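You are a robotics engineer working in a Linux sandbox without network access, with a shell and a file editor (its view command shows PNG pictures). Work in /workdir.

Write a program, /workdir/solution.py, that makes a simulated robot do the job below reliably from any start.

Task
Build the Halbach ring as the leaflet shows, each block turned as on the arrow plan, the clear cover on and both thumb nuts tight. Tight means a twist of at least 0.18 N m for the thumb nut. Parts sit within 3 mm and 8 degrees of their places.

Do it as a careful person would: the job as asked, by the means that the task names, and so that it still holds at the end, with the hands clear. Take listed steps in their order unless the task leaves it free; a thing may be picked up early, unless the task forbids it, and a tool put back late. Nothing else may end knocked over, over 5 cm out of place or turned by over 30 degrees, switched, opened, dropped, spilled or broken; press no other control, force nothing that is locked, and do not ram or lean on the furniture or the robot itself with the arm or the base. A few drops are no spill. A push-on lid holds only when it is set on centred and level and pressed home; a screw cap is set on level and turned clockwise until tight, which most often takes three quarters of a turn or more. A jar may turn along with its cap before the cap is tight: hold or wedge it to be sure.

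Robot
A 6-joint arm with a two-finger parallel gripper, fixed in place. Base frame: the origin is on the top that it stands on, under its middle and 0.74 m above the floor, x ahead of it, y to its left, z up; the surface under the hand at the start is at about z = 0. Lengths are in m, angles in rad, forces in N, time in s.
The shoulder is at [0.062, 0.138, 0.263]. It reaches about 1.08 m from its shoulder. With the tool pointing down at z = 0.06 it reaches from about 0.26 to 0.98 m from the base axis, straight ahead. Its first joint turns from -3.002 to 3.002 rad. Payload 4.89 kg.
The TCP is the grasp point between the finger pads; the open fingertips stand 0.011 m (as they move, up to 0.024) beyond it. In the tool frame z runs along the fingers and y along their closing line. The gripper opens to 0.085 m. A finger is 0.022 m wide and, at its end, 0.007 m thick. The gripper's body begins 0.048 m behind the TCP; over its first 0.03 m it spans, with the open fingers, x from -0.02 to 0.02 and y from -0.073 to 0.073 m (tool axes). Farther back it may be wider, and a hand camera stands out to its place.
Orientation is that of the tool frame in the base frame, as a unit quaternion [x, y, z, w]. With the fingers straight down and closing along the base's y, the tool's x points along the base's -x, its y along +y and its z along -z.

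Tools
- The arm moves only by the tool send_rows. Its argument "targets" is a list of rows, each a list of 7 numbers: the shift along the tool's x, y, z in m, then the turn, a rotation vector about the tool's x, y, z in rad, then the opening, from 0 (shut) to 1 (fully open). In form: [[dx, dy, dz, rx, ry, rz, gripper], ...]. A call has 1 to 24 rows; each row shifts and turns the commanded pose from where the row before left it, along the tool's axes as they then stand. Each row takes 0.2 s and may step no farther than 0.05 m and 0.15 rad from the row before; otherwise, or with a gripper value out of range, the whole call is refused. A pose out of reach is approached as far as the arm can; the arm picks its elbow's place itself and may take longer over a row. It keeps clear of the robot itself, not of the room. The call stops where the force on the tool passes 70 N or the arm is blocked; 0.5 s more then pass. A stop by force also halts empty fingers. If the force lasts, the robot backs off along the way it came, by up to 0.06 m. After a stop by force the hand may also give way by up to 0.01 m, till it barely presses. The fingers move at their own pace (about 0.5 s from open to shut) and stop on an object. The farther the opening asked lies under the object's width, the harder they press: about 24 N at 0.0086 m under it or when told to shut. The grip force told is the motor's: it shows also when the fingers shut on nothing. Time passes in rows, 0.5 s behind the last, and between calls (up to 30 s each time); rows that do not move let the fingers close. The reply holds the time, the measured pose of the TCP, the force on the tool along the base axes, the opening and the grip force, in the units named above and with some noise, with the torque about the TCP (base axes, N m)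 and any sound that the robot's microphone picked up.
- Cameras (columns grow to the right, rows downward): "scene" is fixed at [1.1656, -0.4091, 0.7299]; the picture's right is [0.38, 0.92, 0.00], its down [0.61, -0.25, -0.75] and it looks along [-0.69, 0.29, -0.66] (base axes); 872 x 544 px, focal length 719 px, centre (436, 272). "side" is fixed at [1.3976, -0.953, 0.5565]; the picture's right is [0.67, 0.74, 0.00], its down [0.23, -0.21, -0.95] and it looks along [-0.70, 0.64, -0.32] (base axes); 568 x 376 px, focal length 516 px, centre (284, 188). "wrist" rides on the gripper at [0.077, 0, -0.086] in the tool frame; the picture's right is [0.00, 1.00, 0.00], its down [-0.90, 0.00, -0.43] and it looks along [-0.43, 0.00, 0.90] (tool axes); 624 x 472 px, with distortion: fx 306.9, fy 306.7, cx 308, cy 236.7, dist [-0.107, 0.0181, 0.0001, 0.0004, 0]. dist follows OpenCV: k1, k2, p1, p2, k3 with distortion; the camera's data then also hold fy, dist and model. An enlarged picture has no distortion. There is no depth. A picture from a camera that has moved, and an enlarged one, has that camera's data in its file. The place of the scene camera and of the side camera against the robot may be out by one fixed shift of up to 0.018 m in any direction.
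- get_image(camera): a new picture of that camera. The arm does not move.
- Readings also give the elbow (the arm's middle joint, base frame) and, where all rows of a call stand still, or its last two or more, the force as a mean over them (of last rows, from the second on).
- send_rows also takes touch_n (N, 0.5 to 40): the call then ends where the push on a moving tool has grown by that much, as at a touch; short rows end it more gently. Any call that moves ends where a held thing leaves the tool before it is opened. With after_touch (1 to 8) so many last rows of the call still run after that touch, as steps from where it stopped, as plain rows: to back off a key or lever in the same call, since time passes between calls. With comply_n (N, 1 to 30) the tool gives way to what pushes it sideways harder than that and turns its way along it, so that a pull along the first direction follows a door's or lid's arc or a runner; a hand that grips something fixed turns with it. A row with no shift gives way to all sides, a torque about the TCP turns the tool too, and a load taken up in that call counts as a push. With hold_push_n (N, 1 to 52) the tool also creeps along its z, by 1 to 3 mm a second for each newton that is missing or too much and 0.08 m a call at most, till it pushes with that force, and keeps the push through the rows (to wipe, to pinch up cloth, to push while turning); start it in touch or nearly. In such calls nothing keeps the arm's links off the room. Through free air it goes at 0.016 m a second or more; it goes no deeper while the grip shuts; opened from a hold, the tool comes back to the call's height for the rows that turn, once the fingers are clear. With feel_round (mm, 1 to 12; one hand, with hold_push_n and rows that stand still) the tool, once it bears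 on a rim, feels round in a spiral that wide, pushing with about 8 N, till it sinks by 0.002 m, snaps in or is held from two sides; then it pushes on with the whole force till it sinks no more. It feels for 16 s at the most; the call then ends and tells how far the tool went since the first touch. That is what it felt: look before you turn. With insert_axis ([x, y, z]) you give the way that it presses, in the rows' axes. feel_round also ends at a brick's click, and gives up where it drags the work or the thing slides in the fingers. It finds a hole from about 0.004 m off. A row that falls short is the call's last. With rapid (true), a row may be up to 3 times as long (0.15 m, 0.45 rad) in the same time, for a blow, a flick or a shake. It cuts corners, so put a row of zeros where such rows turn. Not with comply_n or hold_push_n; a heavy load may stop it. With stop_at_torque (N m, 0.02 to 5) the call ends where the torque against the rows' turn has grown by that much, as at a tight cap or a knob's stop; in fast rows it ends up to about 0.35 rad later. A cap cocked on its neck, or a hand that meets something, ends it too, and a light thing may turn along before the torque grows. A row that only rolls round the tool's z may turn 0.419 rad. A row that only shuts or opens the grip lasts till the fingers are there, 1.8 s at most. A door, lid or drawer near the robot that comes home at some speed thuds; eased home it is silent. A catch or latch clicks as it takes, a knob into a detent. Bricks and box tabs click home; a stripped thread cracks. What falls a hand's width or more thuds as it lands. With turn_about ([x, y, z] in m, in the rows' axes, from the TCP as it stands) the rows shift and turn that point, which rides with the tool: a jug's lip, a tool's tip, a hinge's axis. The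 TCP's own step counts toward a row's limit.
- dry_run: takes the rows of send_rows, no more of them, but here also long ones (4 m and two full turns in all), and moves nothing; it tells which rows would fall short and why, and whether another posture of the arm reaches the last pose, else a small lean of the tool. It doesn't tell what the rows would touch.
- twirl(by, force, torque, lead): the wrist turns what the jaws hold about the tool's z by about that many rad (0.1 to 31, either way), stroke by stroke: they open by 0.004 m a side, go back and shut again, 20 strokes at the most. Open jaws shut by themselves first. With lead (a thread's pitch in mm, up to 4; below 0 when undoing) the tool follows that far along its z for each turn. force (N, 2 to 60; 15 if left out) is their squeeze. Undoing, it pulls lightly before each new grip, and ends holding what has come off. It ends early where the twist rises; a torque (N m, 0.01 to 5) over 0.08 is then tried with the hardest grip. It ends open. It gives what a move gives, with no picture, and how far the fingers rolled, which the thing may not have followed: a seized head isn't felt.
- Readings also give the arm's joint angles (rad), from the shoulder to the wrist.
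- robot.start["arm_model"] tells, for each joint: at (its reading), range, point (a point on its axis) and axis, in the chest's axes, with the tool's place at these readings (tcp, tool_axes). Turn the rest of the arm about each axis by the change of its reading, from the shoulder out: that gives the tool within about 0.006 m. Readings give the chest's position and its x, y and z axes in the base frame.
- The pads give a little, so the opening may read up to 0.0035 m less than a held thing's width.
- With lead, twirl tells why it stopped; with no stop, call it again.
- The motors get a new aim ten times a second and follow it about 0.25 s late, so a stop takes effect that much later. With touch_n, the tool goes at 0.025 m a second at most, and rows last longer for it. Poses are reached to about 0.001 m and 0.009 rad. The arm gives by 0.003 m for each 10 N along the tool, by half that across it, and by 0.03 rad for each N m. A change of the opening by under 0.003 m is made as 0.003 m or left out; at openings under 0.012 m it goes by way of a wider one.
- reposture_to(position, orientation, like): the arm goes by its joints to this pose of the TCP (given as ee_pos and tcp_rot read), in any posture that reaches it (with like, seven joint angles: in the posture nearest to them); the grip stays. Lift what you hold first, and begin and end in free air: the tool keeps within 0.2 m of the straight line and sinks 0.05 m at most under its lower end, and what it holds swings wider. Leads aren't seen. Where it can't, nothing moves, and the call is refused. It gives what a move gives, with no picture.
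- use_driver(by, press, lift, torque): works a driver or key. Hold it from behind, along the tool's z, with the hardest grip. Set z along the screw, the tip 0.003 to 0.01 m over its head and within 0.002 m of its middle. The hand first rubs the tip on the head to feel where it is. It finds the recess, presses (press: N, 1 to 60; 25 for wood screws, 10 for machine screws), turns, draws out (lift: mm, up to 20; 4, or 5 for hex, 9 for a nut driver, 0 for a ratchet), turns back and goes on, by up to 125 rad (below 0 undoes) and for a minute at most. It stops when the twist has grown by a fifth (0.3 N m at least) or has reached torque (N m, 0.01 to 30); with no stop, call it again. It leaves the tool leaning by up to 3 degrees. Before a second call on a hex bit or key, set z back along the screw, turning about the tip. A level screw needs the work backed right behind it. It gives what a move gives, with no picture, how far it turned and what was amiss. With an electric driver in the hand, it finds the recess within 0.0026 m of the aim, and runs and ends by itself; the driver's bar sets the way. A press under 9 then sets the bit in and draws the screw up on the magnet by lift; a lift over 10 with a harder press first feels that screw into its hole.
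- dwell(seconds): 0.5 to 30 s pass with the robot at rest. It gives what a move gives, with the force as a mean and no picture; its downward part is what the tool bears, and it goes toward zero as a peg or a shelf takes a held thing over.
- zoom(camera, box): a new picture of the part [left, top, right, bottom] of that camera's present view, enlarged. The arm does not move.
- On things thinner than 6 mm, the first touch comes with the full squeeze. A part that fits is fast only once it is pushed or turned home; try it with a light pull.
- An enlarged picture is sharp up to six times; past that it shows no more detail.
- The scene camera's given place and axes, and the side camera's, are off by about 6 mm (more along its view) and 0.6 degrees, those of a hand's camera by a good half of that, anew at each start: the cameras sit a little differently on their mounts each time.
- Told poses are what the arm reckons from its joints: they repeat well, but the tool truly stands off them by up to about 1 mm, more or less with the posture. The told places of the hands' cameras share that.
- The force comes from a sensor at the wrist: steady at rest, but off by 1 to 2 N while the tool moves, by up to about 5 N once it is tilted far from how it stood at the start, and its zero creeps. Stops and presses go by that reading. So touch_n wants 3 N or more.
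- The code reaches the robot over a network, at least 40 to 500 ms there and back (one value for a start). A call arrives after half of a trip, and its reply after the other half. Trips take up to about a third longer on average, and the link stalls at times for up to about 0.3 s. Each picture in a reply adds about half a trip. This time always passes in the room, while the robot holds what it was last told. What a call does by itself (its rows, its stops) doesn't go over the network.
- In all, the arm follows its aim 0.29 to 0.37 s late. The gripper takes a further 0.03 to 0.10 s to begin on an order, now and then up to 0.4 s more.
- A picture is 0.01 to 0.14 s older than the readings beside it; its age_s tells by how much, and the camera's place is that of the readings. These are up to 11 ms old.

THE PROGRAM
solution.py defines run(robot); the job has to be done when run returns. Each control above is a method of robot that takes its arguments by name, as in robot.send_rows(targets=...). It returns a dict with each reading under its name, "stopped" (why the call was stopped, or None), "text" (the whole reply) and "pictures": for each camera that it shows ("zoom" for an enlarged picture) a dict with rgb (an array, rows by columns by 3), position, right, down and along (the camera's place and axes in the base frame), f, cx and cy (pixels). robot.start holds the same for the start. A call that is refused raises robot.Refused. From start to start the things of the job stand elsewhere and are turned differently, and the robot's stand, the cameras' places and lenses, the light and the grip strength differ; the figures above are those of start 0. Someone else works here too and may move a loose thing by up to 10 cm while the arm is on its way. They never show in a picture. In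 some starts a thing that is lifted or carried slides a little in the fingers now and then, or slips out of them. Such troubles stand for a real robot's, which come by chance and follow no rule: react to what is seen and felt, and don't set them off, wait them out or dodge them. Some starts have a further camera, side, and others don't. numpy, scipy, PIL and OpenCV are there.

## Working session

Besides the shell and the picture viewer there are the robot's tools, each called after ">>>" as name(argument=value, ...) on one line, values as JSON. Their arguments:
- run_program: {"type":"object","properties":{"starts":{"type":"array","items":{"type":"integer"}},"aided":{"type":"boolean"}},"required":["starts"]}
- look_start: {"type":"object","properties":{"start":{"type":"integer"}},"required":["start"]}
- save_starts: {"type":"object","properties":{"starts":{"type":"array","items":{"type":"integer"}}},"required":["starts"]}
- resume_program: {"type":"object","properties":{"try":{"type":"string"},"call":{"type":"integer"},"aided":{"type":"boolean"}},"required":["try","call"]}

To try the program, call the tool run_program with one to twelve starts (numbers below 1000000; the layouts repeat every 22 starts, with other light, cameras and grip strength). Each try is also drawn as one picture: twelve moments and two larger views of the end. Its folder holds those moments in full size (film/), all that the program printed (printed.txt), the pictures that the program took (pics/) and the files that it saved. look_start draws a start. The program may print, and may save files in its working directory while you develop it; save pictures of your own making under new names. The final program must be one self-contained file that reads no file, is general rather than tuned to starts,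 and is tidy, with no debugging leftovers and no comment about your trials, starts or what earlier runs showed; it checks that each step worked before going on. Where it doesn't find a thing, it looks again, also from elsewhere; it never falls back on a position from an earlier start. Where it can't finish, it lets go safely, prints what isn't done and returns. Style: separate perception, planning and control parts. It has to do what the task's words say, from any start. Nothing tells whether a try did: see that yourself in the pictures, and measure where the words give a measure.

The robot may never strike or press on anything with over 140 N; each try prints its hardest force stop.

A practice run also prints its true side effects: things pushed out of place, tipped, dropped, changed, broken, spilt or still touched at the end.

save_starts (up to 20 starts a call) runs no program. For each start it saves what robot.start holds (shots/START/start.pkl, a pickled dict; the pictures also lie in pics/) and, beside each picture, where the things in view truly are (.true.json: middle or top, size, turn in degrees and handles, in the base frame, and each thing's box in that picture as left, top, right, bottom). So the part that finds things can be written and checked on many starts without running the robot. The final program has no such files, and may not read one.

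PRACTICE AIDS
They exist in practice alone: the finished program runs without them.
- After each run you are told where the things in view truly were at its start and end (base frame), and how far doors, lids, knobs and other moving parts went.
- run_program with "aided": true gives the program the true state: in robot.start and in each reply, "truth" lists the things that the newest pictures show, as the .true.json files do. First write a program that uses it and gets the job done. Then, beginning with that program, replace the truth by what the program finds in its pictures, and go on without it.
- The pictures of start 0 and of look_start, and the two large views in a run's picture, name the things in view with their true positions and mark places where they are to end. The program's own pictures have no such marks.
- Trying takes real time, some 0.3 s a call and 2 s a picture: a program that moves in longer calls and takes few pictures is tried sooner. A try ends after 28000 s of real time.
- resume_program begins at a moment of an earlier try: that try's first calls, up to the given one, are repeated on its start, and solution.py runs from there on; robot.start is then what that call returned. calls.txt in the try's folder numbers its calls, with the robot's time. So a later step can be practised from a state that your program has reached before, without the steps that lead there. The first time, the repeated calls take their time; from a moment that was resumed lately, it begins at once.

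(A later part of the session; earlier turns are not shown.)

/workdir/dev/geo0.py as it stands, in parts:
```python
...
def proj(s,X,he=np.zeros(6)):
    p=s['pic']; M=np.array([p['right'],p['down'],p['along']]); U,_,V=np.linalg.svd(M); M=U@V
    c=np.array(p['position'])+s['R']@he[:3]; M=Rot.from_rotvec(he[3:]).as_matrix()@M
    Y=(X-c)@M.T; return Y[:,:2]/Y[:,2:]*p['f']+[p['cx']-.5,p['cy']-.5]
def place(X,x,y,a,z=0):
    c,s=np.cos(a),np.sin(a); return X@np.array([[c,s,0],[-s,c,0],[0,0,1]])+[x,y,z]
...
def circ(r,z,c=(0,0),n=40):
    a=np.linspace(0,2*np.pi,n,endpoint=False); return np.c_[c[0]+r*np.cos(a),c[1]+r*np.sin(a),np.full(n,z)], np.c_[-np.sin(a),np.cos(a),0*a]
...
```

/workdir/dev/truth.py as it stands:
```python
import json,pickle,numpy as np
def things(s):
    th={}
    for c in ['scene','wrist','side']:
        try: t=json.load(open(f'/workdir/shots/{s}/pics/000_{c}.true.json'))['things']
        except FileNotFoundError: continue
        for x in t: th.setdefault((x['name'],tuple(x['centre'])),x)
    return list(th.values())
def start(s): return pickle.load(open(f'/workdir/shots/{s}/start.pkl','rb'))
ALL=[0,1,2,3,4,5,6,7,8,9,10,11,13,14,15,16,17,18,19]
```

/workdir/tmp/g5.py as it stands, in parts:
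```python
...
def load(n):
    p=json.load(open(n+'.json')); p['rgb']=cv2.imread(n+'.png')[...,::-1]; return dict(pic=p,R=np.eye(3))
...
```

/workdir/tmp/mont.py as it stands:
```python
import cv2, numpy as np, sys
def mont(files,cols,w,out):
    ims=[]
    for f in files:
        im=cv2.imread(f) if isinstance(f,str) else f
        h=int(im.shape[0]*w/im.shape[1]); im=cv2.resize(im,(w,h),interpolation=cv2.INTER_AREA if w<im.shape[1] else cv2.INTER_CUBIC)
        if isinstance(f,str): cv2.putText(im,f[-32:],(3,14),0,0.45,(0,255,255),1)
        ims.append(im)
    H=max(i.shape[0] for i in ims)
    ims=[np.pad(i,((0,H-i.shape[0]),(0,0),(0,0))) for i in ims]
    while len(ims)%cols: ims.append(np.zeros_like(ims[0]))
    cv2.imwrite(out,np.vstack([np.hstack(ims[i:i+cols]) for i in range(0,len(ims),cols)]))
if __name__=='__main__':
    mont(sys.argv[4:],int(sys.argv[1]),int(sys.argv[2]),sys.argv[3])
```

View /workdir/tmp/m1.png

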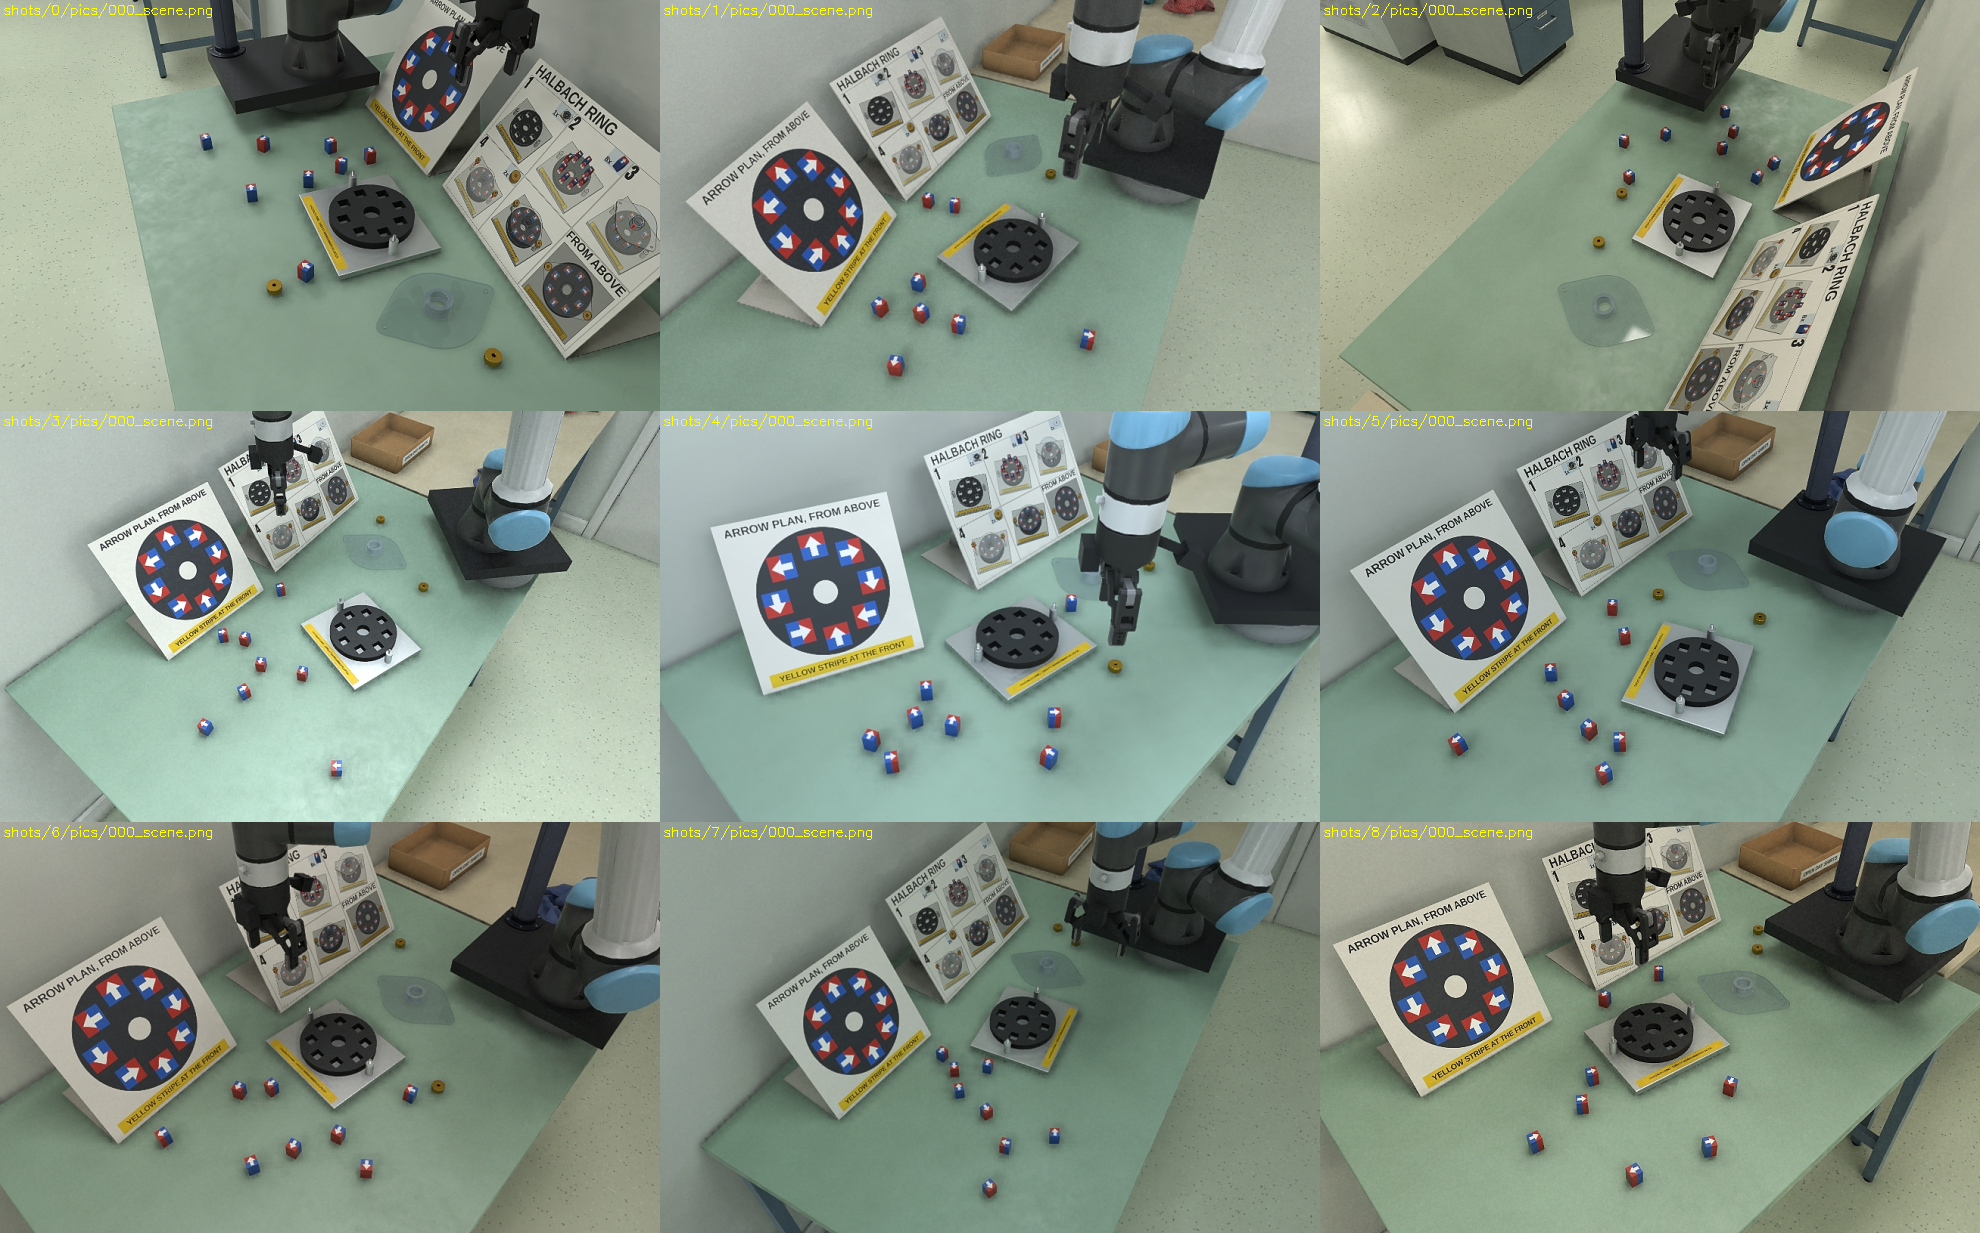

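View /workdir/tmp/m2.png

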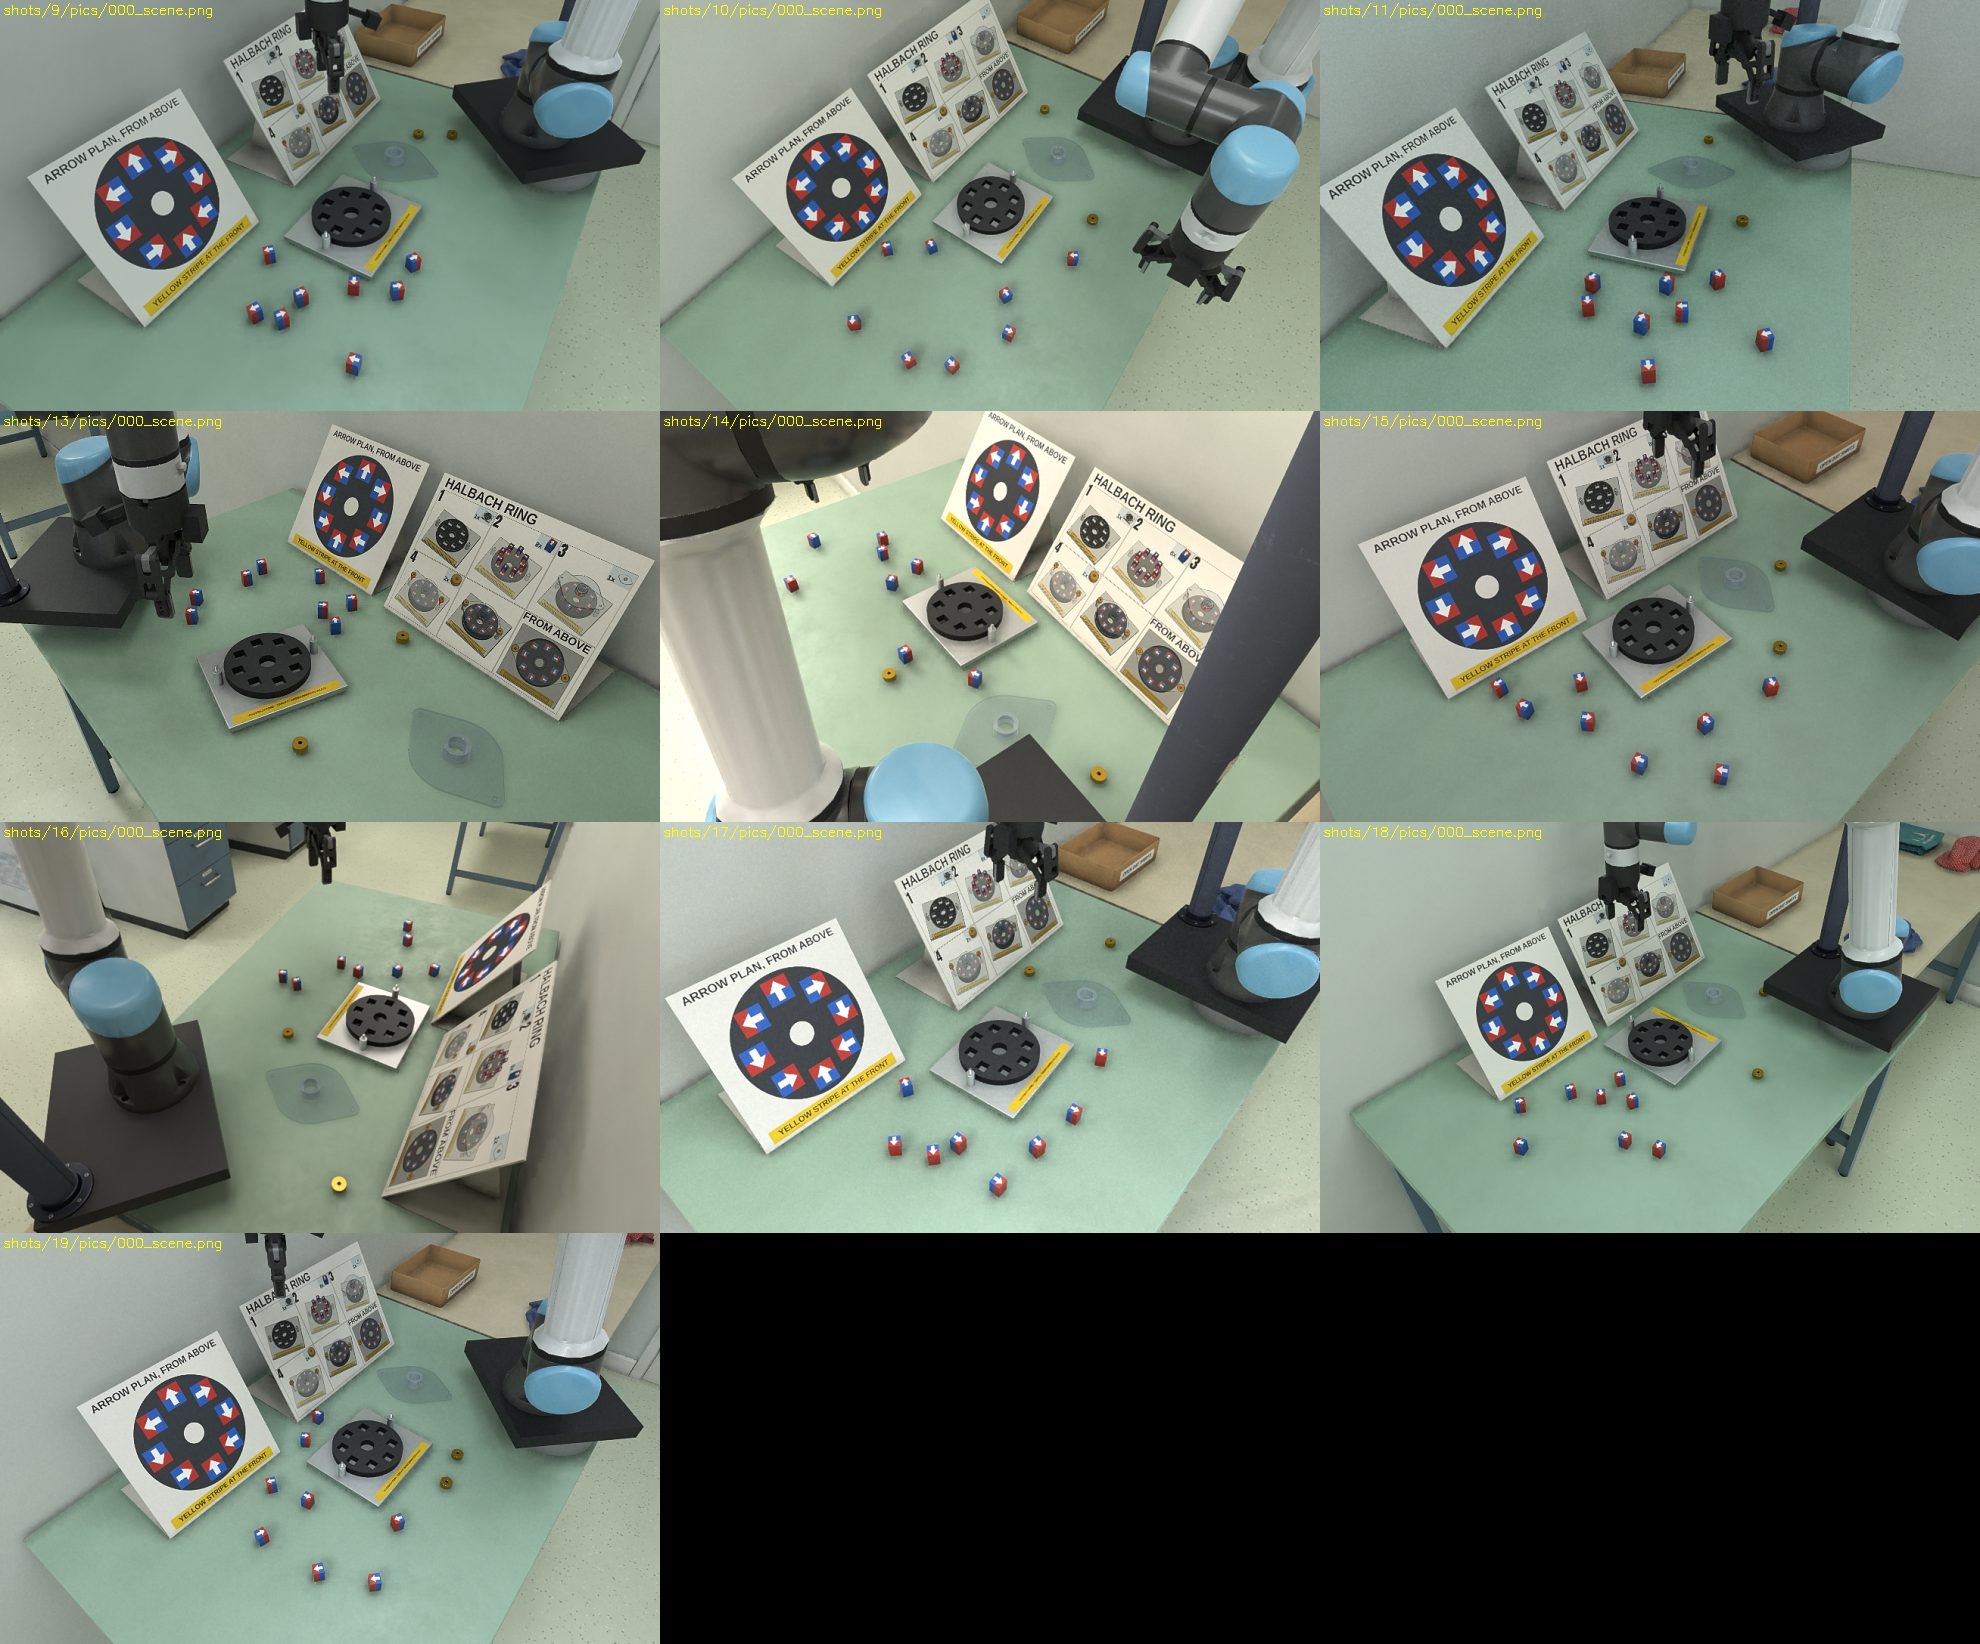

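```bash
cd /workdir && cat > tmp/c1.py <<'E'
import sys; sys.path[:0]=['dev','tmp']
from truth import *; from geo0 import *; from mont import mont
np.set_printoptions(suppress=True,precision=2,linewidth=170)
def lc(c): c=np.asarray(c,float)+6; return np.array([np.log(c[...,0]/c[...,1]),np.log(c[...,2]/c[...,1]),c[...,1]-6]).T
for s in [0,2,3,6,14,16]:
    d=pickle.load(open(f'runs/011_start{s}/shots.pkl','rb')); sh={x['tag']:x for x in d['shots']}
    th=things(s); b=[t for t in th if t['name']=='ring base'][0]; a=np.radians(b['yaw']); c=np.array(b['centre'][:2])+0.01*np.array([-np.sin(a),np.cos(a)])
    out=[]
    for tag in ['high','base0','base1']:
      x=sh[tag]; im=x['pic']['rgb']
      def smp(P):
        u=proj(x,place(np.array(P),*c,a)).astype(int); ok=(u[:,0]>=0)&(u[:,0]<624)&(u[:,1]>=0)&(u[:,1]<471); u=u[ok]; return np.median(lc(im[u[:,1],u[:,0]]),0)
      print(s,tag,'table',smp(circ(.18,0)[0]),'stripe',smp([[u,-.0953+v,.014] for u in np.linspace(-.09,.09,20) for v in(-.005,0,.005)]),'ring',smp(circ(.03,.03)[0]),'plate',smp([[u,v,.014] for u in(-.095,.095) for v in(-.07,-.05,.05,.07)]))
print()
for s in ALL:
    th=things(s); p=[t for t in th if t['name']=='arrow plan'][0]; l=[t for t in th if t['name']=='leaflet'][0]; b=[t for t in th if t['name']=='ring base'][0]; cv=[t for t in th if t['name']=='clear cover'][0]
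    a=np.radians(p['yaw']); M=np.array([[np.cos(a),np.sin(a)],[-np.sin(a),np.cos(a)]]); o=np.array(p['centre'][:2])
    print(s,p['yaw'],'leaf',M@(l['centre'][:2]-o)*100,round(l['yaw']-p['yaw'],1),'base',M@(b['centre'][:2]-o)*100,'robot',M@(-o)*100,'cover d',round(np.hypot(cv['centre'][0]-.06,cv['centre'][1]),3),'base d',round(np.hypot(b['centre'][0]-.06,b['centre'][1]),3))
print(p,l)
E
python tmp/c1.py
```

```text
0 high table [ -0.19  -0.1  155.  ] stripe [  0.11  -0.86 168.5 ] ring [-0.07  0.01 63.  ] plate [ -0.06  -0.01 204.  ]
0 base0 table [ -0.18  -0.1  179.  ] stripe [  0.12  -0.94 192.5 ] ring [-0.07  0.   58.5 ] plate [ -0.07  -0.02 186.  ]
0 base1 table [ -0.19  -0.1  138.  ] stripe [  0.12  -1.   170.5 ] ring [-0.08  0.   44.  ] plate [ -0.06  -0.02 165.5 ]
2 high table [ -0.19  -0.12 137.  ] stripe [  0.11  -0.93 149.5 ] ring [-0.08 -0.02 56.5 ] plate [ -0.06  -0.02 195.  ]
2 base0 table [ -0.19  -0.12 146.  ] stripe [  0.12  -1.12 158.5 ] ring [-0.08 -0.02 44.5 ] plate [ -0.07  -0.04 173.5 ]
2 base1 table [ -0.2   -0.13 132.5 ] stripe [  0.1   -0.75 182.5 ] ring [-0.07 -0.02 46.  ] plate [ -0.06  -0.03 177.  ]
3 high table [ -0.17  -0.07 168.  ] stripe [  0.13  -0.96 164.  ] ring [-0.06  0.05 62.  ] plate [ -0.04   0.02 223.5 ]
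3 base0 table [ -0.17  -0.07 183.  ] stripe [  0.13  -0.94 163.  ] ring [-0.07  0.04 43.  ] plate [ -0.05   0.02 204.  ]
3 base1 table [ -0.19  -0.08 144.  ] stripe [  0.12  -0.76 172.5 ] ring [-0.06  0.04 43.  ] plate [ -0.05   0.02 183.5 ]
6 high table [ -0.12  -0.16 128.  ] stripe [  0.2  -1.  123.5] ring [ 0.   -0.04 45.  ] plate [  0.01  -0.05 169.  ]
6 base0 table [ -0.1   -0.15 145.5 ] stripe [  0.2   -1.16 147.  ] ring [ 0.   -0.05 39.  ] plate [  0.01  -0.05 169.5 ]
6 base1 table [ -0.12  -0.15 130.  ] stripe [  0.2   -1.09 138.  ] ring [ 0.   -0.04 39.  ] plate [  0.01  -0.05 184.  ]
14 high table [ -0.06  -0.2  149.  ] stripe [  0.25  -1.31 149.  ] ring [ 0.05 -0.09 56.5 ] plate [  0.05  -0.1  194.  ]
14 base0 table [ -0.03  -0.2  158.5 ] stripe [  0.24  -1.32 161.  ] ring [ 0.05 -0.09 58.  ] plate [  0.05  -0.1  207.5 ]
14 base1 table [ -0.05  -0.2  154.  ] stripe [  0.23  -1.   180.  ] ring [ 0.05 -0.09 58.5 ] plate [  0.05  -0.09 198.  ]
16 high table [ -0.17  -0.12 152.5 ] stripe [  0.13  -0.9  169.  ] ring [-0.06  0.   53.  ] plate [ -0.05  -0.02 191.5 ]
16 base0 table [ -0.16  -0.11 166.  ] stripe [  0.13  -1.04 165.  ] ring [-0.06 -0.02 43.5 ] plate [ -0.05  -0.02 172.5 ]
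16 base1 table [ -0.16  -0.12 144.5 ] stripe [  0.13  -1.   155.5 ] ring [-0.06  0.   47.5 ] plate [ -0.05  -0.02 181.5 ]

0 0.0 leaf [40.8 -0.1] -5.0 base [ 23.2 -26.8] robot [-27.6 -20. ] cover d 0.672 base d 0.453Traceback (most recent call last):
  File "/workdir/tmp/c1.py", line 16, in <module>
    th=things(s); p=[t for t in th if t['name']=='arrow plan'][0]; l=[t for t in th if t['name']=='leaflet'][0]; b=[t for t in th if t['name']=='ring base'][0]; cv=[t for t in th if t['name']=='clear cover'][0]
                    ~~~~~~~~~~~~~~~~~~~~~~~~~~~~~~~~~~~~~~~~~~^^^
IndexError: list index out of range
```

>>> save_starts(starts=[22,23,24,25,26,27,28,29,30,31,32,33,35,36,37,38,39,40,41])

```text
shots/22: start.pkl, pics/000_scene.true.json, pics/000_wrist.true.json, pics/000_side.true.json
shots/23: start.pkl, pics/000_scene.true.json, pics/000_wrist.true.json, pics/000_side.true.json
shots/24: start.pkl, pics/000_scene.true.json, pics/000_wrist.true.json, pics/000_side.true.json
shots/25: start.pkl, pics/000_scene.true.json, pics/000_wrist.true.json, pics/000_side.true.json
shots/26: start.pkl, pics/000_scene.true.json, pics/000_wrist.true.json, pics/000_side.true.json
shots/27: start.pkl, pics/000_scene.true.json, pics/000_wrist.true.json, pics/000_side.true.json
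shots/28: start.pkl, pics/000_scene.true.json, pics/000_wrist.true.json, pics/000_side.true.json
shots/29: start.pkl, pics/000_scene.true.json, pics/000_wrist.true.json, pics/000_side.true.json
shots/30: start.pkl, pics/000_scene.true.json, pics/000_wrist.true.json, pics/000_side.true.json
start 31: the simulator could not run this start; take another
shots/32: start.pkl, pics/000_scene.true.json, pics/000_wrist.true.json, pics/000_side.true.json
shots/33: start.pkl, pics/000_scene.true.json, pics/000_wrist.true.json, pics/000_side.true.json
shots/35: start.pkl, pics/000_scene.true.json, pics/000_wrist.true.json, pics/000_side.true.json
shots/36: start.pkl, pics/000_scene.true.json, pics/000_wrist.true.json, pics/000_side.true.json
shots/37: start.pkl, pics/000_scene.true.json, pics/000_wrist.true.json, pics/000_side.true.json
shots/38: start.pkl, pics/000_scene.true.json, pics/000_wrist.true.json, pics/000_side.true.json
shots/39: start.pkl, pics/000_scene.true.json, pics/000_wrist.true.json, pics/000_side.true.json
shots/40: start.pkl, pics/000_scene.true.json, pics/000_wrist.true.json, pics/000_side.true.json
shots/41: start.pkl, pics/000_scene.true.json, pics/000_wrist.true.json, pics/000_side.true.json
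```

```bash
cd /workdir && sed -i 's/^ALL=.*/ALL=[0,1,2,3,4,5,6,7,8,9,10,11,13,14,15,16,17,18,19]\nMORE=[22,23,24,25,26,27,28,29,30,32,33,35,36,37,38,39,40,41]\ndef named(s,n): return [t for t in things(s) if t["name"]==n]/' dev/truth.py && cat > tmp/c2.py <<'E'
import sys; sys.path[:0]=['dev','tmp']
from truth import *
np.set_printoptions(suppress=True,precision=1,linewidth=170)
for s in ALL+MORE[:4]:
    p=named(s,'arrow plan'); l=named(s,'leaflet'); b=named(s,'ring base')[0]; cv=named(s,'clear cover')
    if not(p and l and cv): print(s,'missing',len(p),len(l),len(cv),{t['name'] for t in things(s)}); continue
    p,l,cv=p[0],l[0],cv[0]
    a=np.radians(p['yaw']); M=np.array([[np.cos(a),np.sin(a)],[-np.sin(a),np.cos(a)]]); o=np.array(p['centre'][:2])
    print(s,p['yaw'],'leaf',M@(l['centre'][:2]-o)*100,round(l['yaw']-p['yaw'],1),'base',M@(b['centre'][:2]-o)*100,'robot',M@(-o)*100,'cover d',round(np.hypot(cv['centre'][0]-.06,cv['centre'][1]),3),'base d',round(np.hypot(b['centre'][0]-.06,b['centre'][1]),3))
print(p,l)
E
python tmp/c2.py;  python tmp/mont.py 4 490 tmp/m1.png $(for s in 22 23 24 25 26 27 28 29 30 32 33 35 36 37 38 39; do echo shots/$s/pics/000_scene.png; done)
```

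```text
0 0.0 leaf [40.8 -0.1] -5.0 base [ 23.2 -26.8] robot [-27.6 -20. ] cover d 0.672 base d 0.453
1 missing 0 0 1 {'arrow block', 'ring base', 'thumb nut', 'clear cover'}
2 missing 1 0 1 {'thumb nut', 'clear cover', 'arrow plan', 'arrow block', 'ring base'}
3 -139.0 leaf [41.7  5.1] 6.0 base [ 19.3 -38. ] robot [ 67.2 -49.4] cover d 0.288 base d 0.44
4 missing 0 0 1 {'arrow block', 'ring base', 'thumb nut', 'clear cover'}
5 missing 0 1 1 {'thumb nut', 'clear cover', 'leaflet', 'arrow block', 'ring base'}
6 -177.0 leaf [49.2 -1.8] 356.0 base [ 26.6 -26.2] robot [ 70.7 -57.7] cover d 0.3 base d 0.492
7 missing 0 0 1 {'arrow block', 'ring base', 'thumb nut', 'clear cover'}
8 -177.0 leaf [49.1  0.5] -2.0 base [ 25.8 -29.1] robot [ 78.7 -48.2] cover d 0.274 base d 0.505
9 -137.0 leaf [48.5  1.6] 2.0 base [ 25.2 -26. ] robot [ 67.2 -52.6] cover d 0.296 base d 0.438
10 missing 0 0 1 {'arrow block', 'ring base', 'thumb nut', 'clear cover'}
11 missing 0 0 1 {'arrow block', 'ring base', 'thumb nut', 'clear cover'}
13 missing 0 0 1 {'arrow block', 'ring base', 'thumb nut', 'clear cover'}
14 missing 0 0 1 {'arrow block', 'ring base', 'thumb nut', 'clear cover'}
15 177.0 leaf [41.9  3.9] -356.0 base [ 22.9 -21.8] robot [ 75.2 -46.8] cover d 0.354 base d 0.528
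16 missing 0 0 1 {'arrow block', 'ring base', 'thumb nut', 'clear cover'}
17 missing 0 1 1 {'thumb nut', 'clear cover', 'leaflet', 'arrow block', 'ring base'}
18 179.0 leaf [39.9  2.5] -357.0 base [ 24.1 -23.1] robot [ 67.3 -54.1] cover d 0.364 base d 0.485
19 -138.0 leaf [45.1  4.8] 2.0 base [ 28.  -25.2] robot [ 64.9 -50.8] cover d 0.289 base d 0.389
22 missing 0 0 1 {'arrow block', 'ring base', 'thumb nut', 'clear cover'}
23 missing 0 0 1 {'arrow block', 'ring base', 'thumb nut', 'clear cover'}
24 -90.0 leaf [45.8 -0.2] -2.0 base [ 27.2 -23.4] robot [-23.2 -50.4] cover d 0.793 base d 0.546
25 missing 0 0 1 {'arrow block', 'ring base', 'thumb nut', 'clear cover'}
[] []
```

View /workdir/tmp/m1.png

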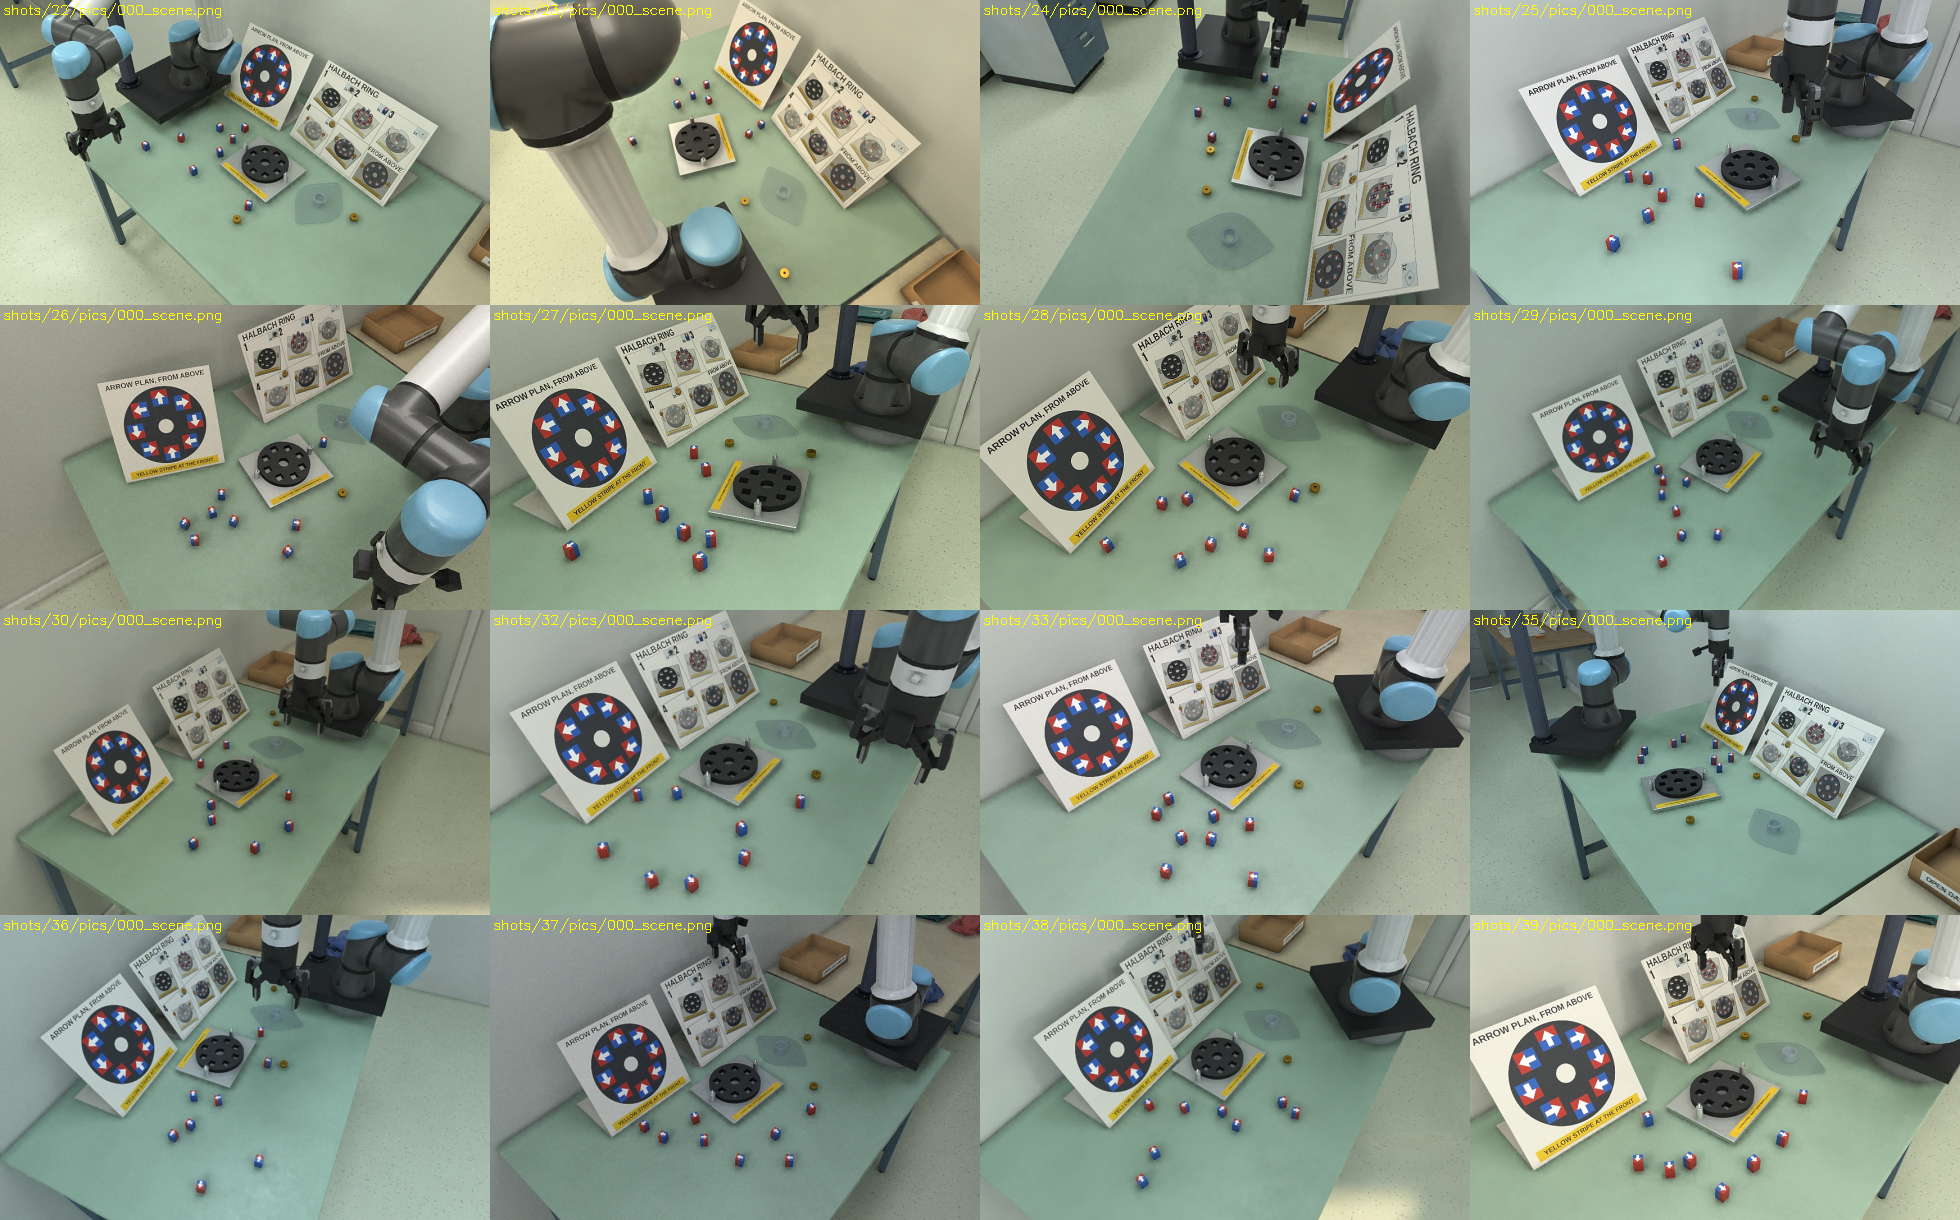

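```bash
cd /workdir && cat > tmp/v1.py <<'E'
import sys; sys.path[:0]=['dev','tmp']
import pickle; from mont import mont
ims=[]
for s in [0,3,14]:
    d=pickle.load(open(f'runs/011_start{s}/shots.pkl','rb')); sh={x['tag']:x for x in d['shots']}
    for t in ['base1','thumb nut','clear cover']: ims.append(sh[t]['pic']['rgb'][...,::-1].copy())
d={x['tag']:x for x in pickle.load(open('runs/009_start13/shots.pkl','rb'))}; print([(k,v['box'],v['p']) for k,v in d.items()])
for t in ['cover_hover','nut_hover','nut_on']: ims.append(d[t]['pic']['rgb'][...,::-1].copy())
mont(ims,3,560,'tmp/m1.png')
E
python tmp/v1.py
```

```text
[('cover_pre', [60, 20, 560, 400], array([ 0.7581, -0.4058,  0.1204])), ('cover_held', [30, 20, 590, 420], array([ 0.7581, -0.4064,  0.1203])), ('cover_hover', [30, 20, 590, 420], array([ 0.4278, -0.2429,  0.0941])), ('cover_on', [60, 20, 560, 400], array([ 0.4273, -0.2431,  0.1452])), ('nut_held', [255, 240, 360, 345], array([ 0.6798, -0.1348,  0.1197])), ('nut_hover', [255, 220, 360, 345], array([ 0.5093, -0.1929,  0.091 ])), ('nut_set', [255, 220, 360, 345], array([ 0.5104, -0.1951,  0.0836])), ('nut_twirled', [255, 220, 360, 345], array([ 0.5078, -0.1924,  0.0752])), ('nut_on', [235, 130, 380, 280], array([ 0.5072, -0.1925,  0.1355]))]
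```

View /workdir/tmp/m1.png

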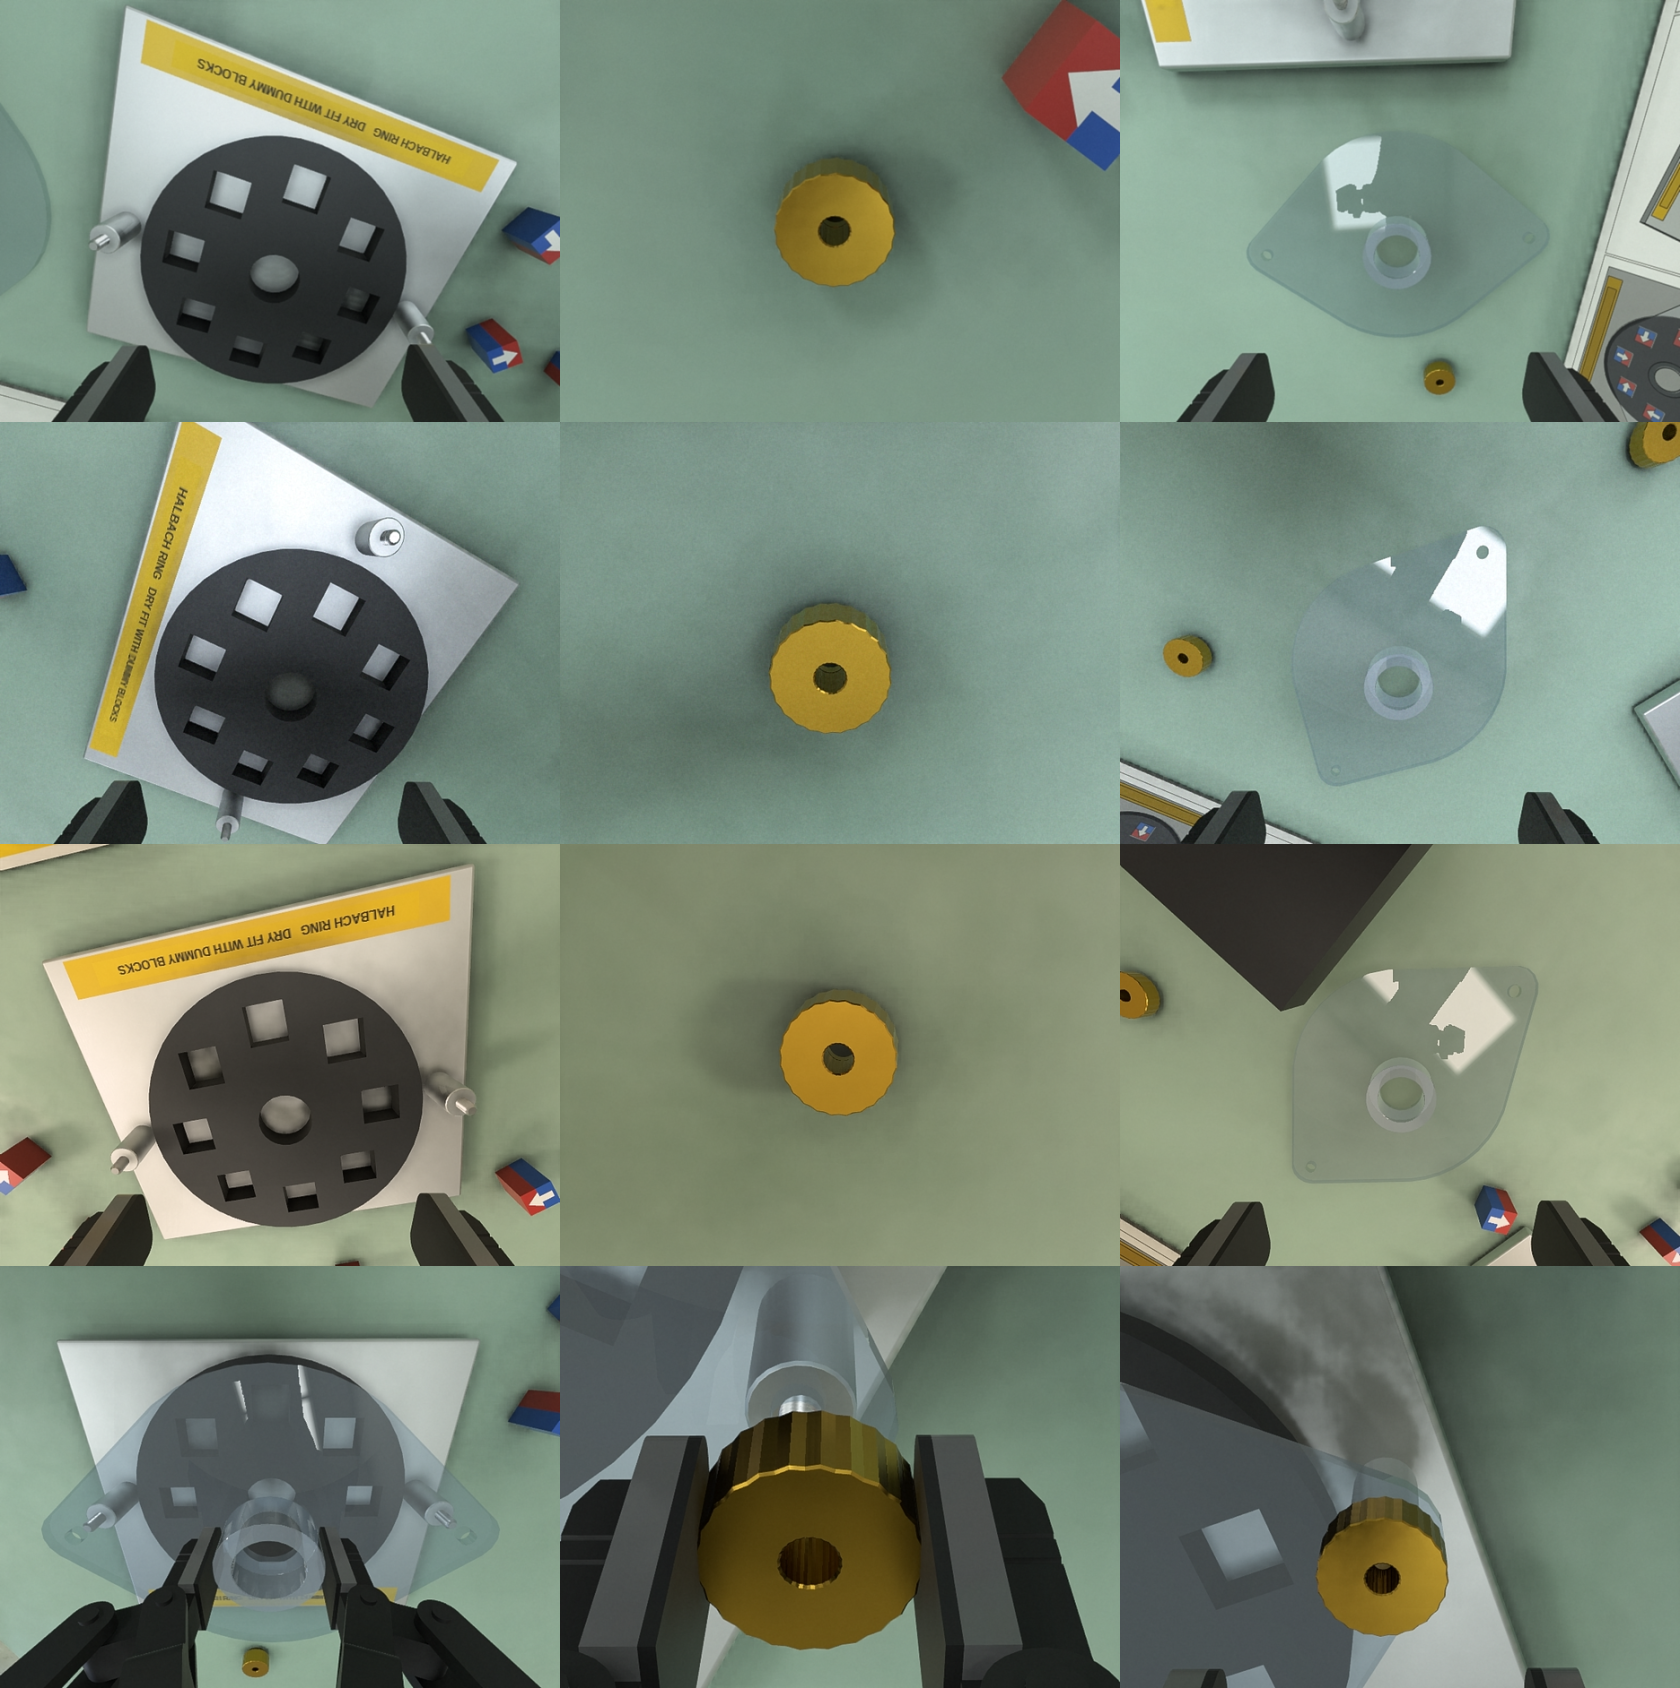

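```bash
cd /workdir && cat tmp/g5.py | head -30; python tmp/mont.py 2 700 tmp/m1.png tmp/board30.png tmp/board42.png; python -c "
import cv2; print(cv2.imread('tmp/board30.png').shape,cv2.imread('tmp/board42.png').shape)"
```

```text
import sys,json; sys.path+=['/workdir/dev','/workdir/tmp']
from geo0 import *; from mont import mont
np.set_printoptions(suppress=True,linewidth=150)
def load(n):
    p=json.load(open(n+'.json')); p['rgb']=cv2.imread(n+'.png')[...,::-1]; return dict(pic=p,R=np.eye(3))
k=1744/1568
s8=load('runs/003_start13/pics/008_zoom'); s1=load('runs/003_start13/pics/001_zoom')
def face(u,v,y):
    return place(np.c_[u,v*np.cos(y[3]),v*np.sin(y[3])],y[0],y[1],y[2],y[5])
for s,px,w,c in ((s8,np.array([[982,333],[1209,477],[1365,122],[1103,15]])*k-[872,0],.3,(.572,.177,-44)),(s1,np.array([[306,294],[665,527],[861,199],[429,18.]]),.42,(.858,-.111,-45))):
    y=least_squares(lambda y:(proj(s,face(np.array([-1,1,1,-1])*w/2,np.array([0,0,1,1])*y[4],y))-px).ravel(),[c[0],c[1],np.radians(c[2]),1,.3,0])
    print(y.x,np.degrees(y.x[2:4]),y.fun); y=y.x
    print('foot in local',place(np.array([[y[0]-c[0],y[1]-c[1],0]]),0,0,-np.radians(c[2])))
    u,v=np.meshgrid(np.arange(-w/2-.01,w/2+.01,.0005),np.arange(.31,-.01,-.0005))
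    P=proj(s,face(u.ravel(),v.ravel(),y)).reshape(*u.shape,2).astype(np.float32)
    cv2.imwrite(f'tmp/board{int(w*100)}.png',cv2.remap(s['pic']['rgb'],P[...,0],P[...,1],1)[...,::-1])
cv2.imwrite('tmp/m1.png',np.hstack([cv2.imread('tmp/board30.png'),cv2.imread('tmp/board42.png')]))
(640, 640, 3) (640, 880, 3)
```

View /workdir/tmp/board42.png

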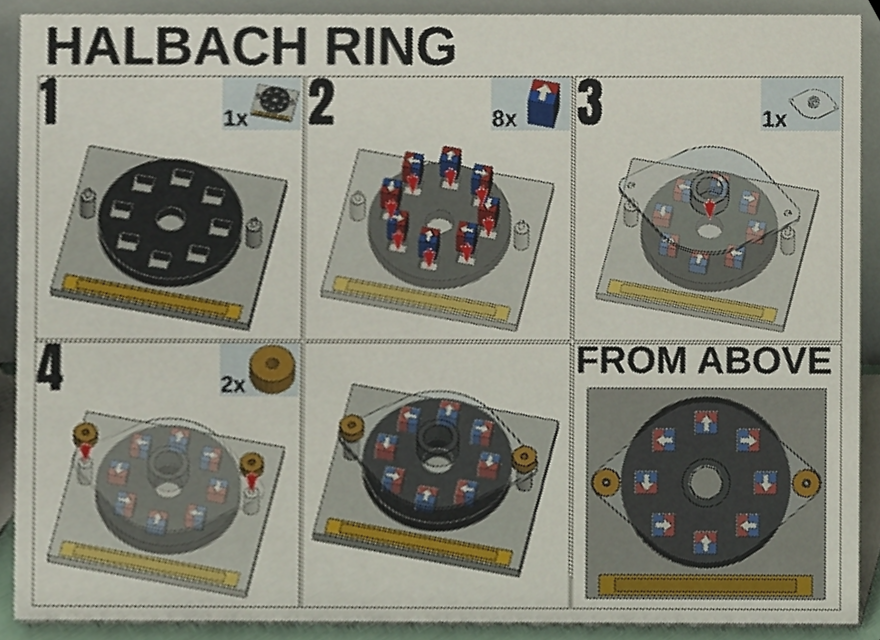

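```bash
cd /workdir && cat > tmp/v2.py <<'E'
import sys; sys.path[:0]=['dev','tmp']
import pickle,cv2,numpy as np; from mont import mont; from truth import *
pics=[]
for s,t in [(6,'high'),(14,'clear cover'),(3,'clear cover')]:
    d=pickle.load(open(f'runs/011_start{s}/shots.pkl','rb')); sh={x['tag']:x for x in d['shots']}; pics.append(sh[t]['pic']['rgb'])
d={x['tag']:x for x in pickle.load(open('runs/009_start13/shots.pkl','rb'))}; pics+= [d['cover_on']['pic']['rgb'],start(37)['pictures']['scene']['rgb']]
ims=[]
for im in pics:
    L=np.log(cv2.GaussianBlur(im.astype(np.float32),(0,0),1)+6)
    ims.append(im[...,::-1].copy())
    for f in (L[...,2]-L[...,0],L[...,2]-L[...,1]):
        f=f-np.median(f); ims.append(cv2.applyColorMap(np.clip(128+f*128/.25,0,255).astype(np.uint8),cv2.COLORMAP_JET))
mont(ims,3,420,'tmp/m1.png')
E
python tmp/v2.py
```

```text
(no output)
```

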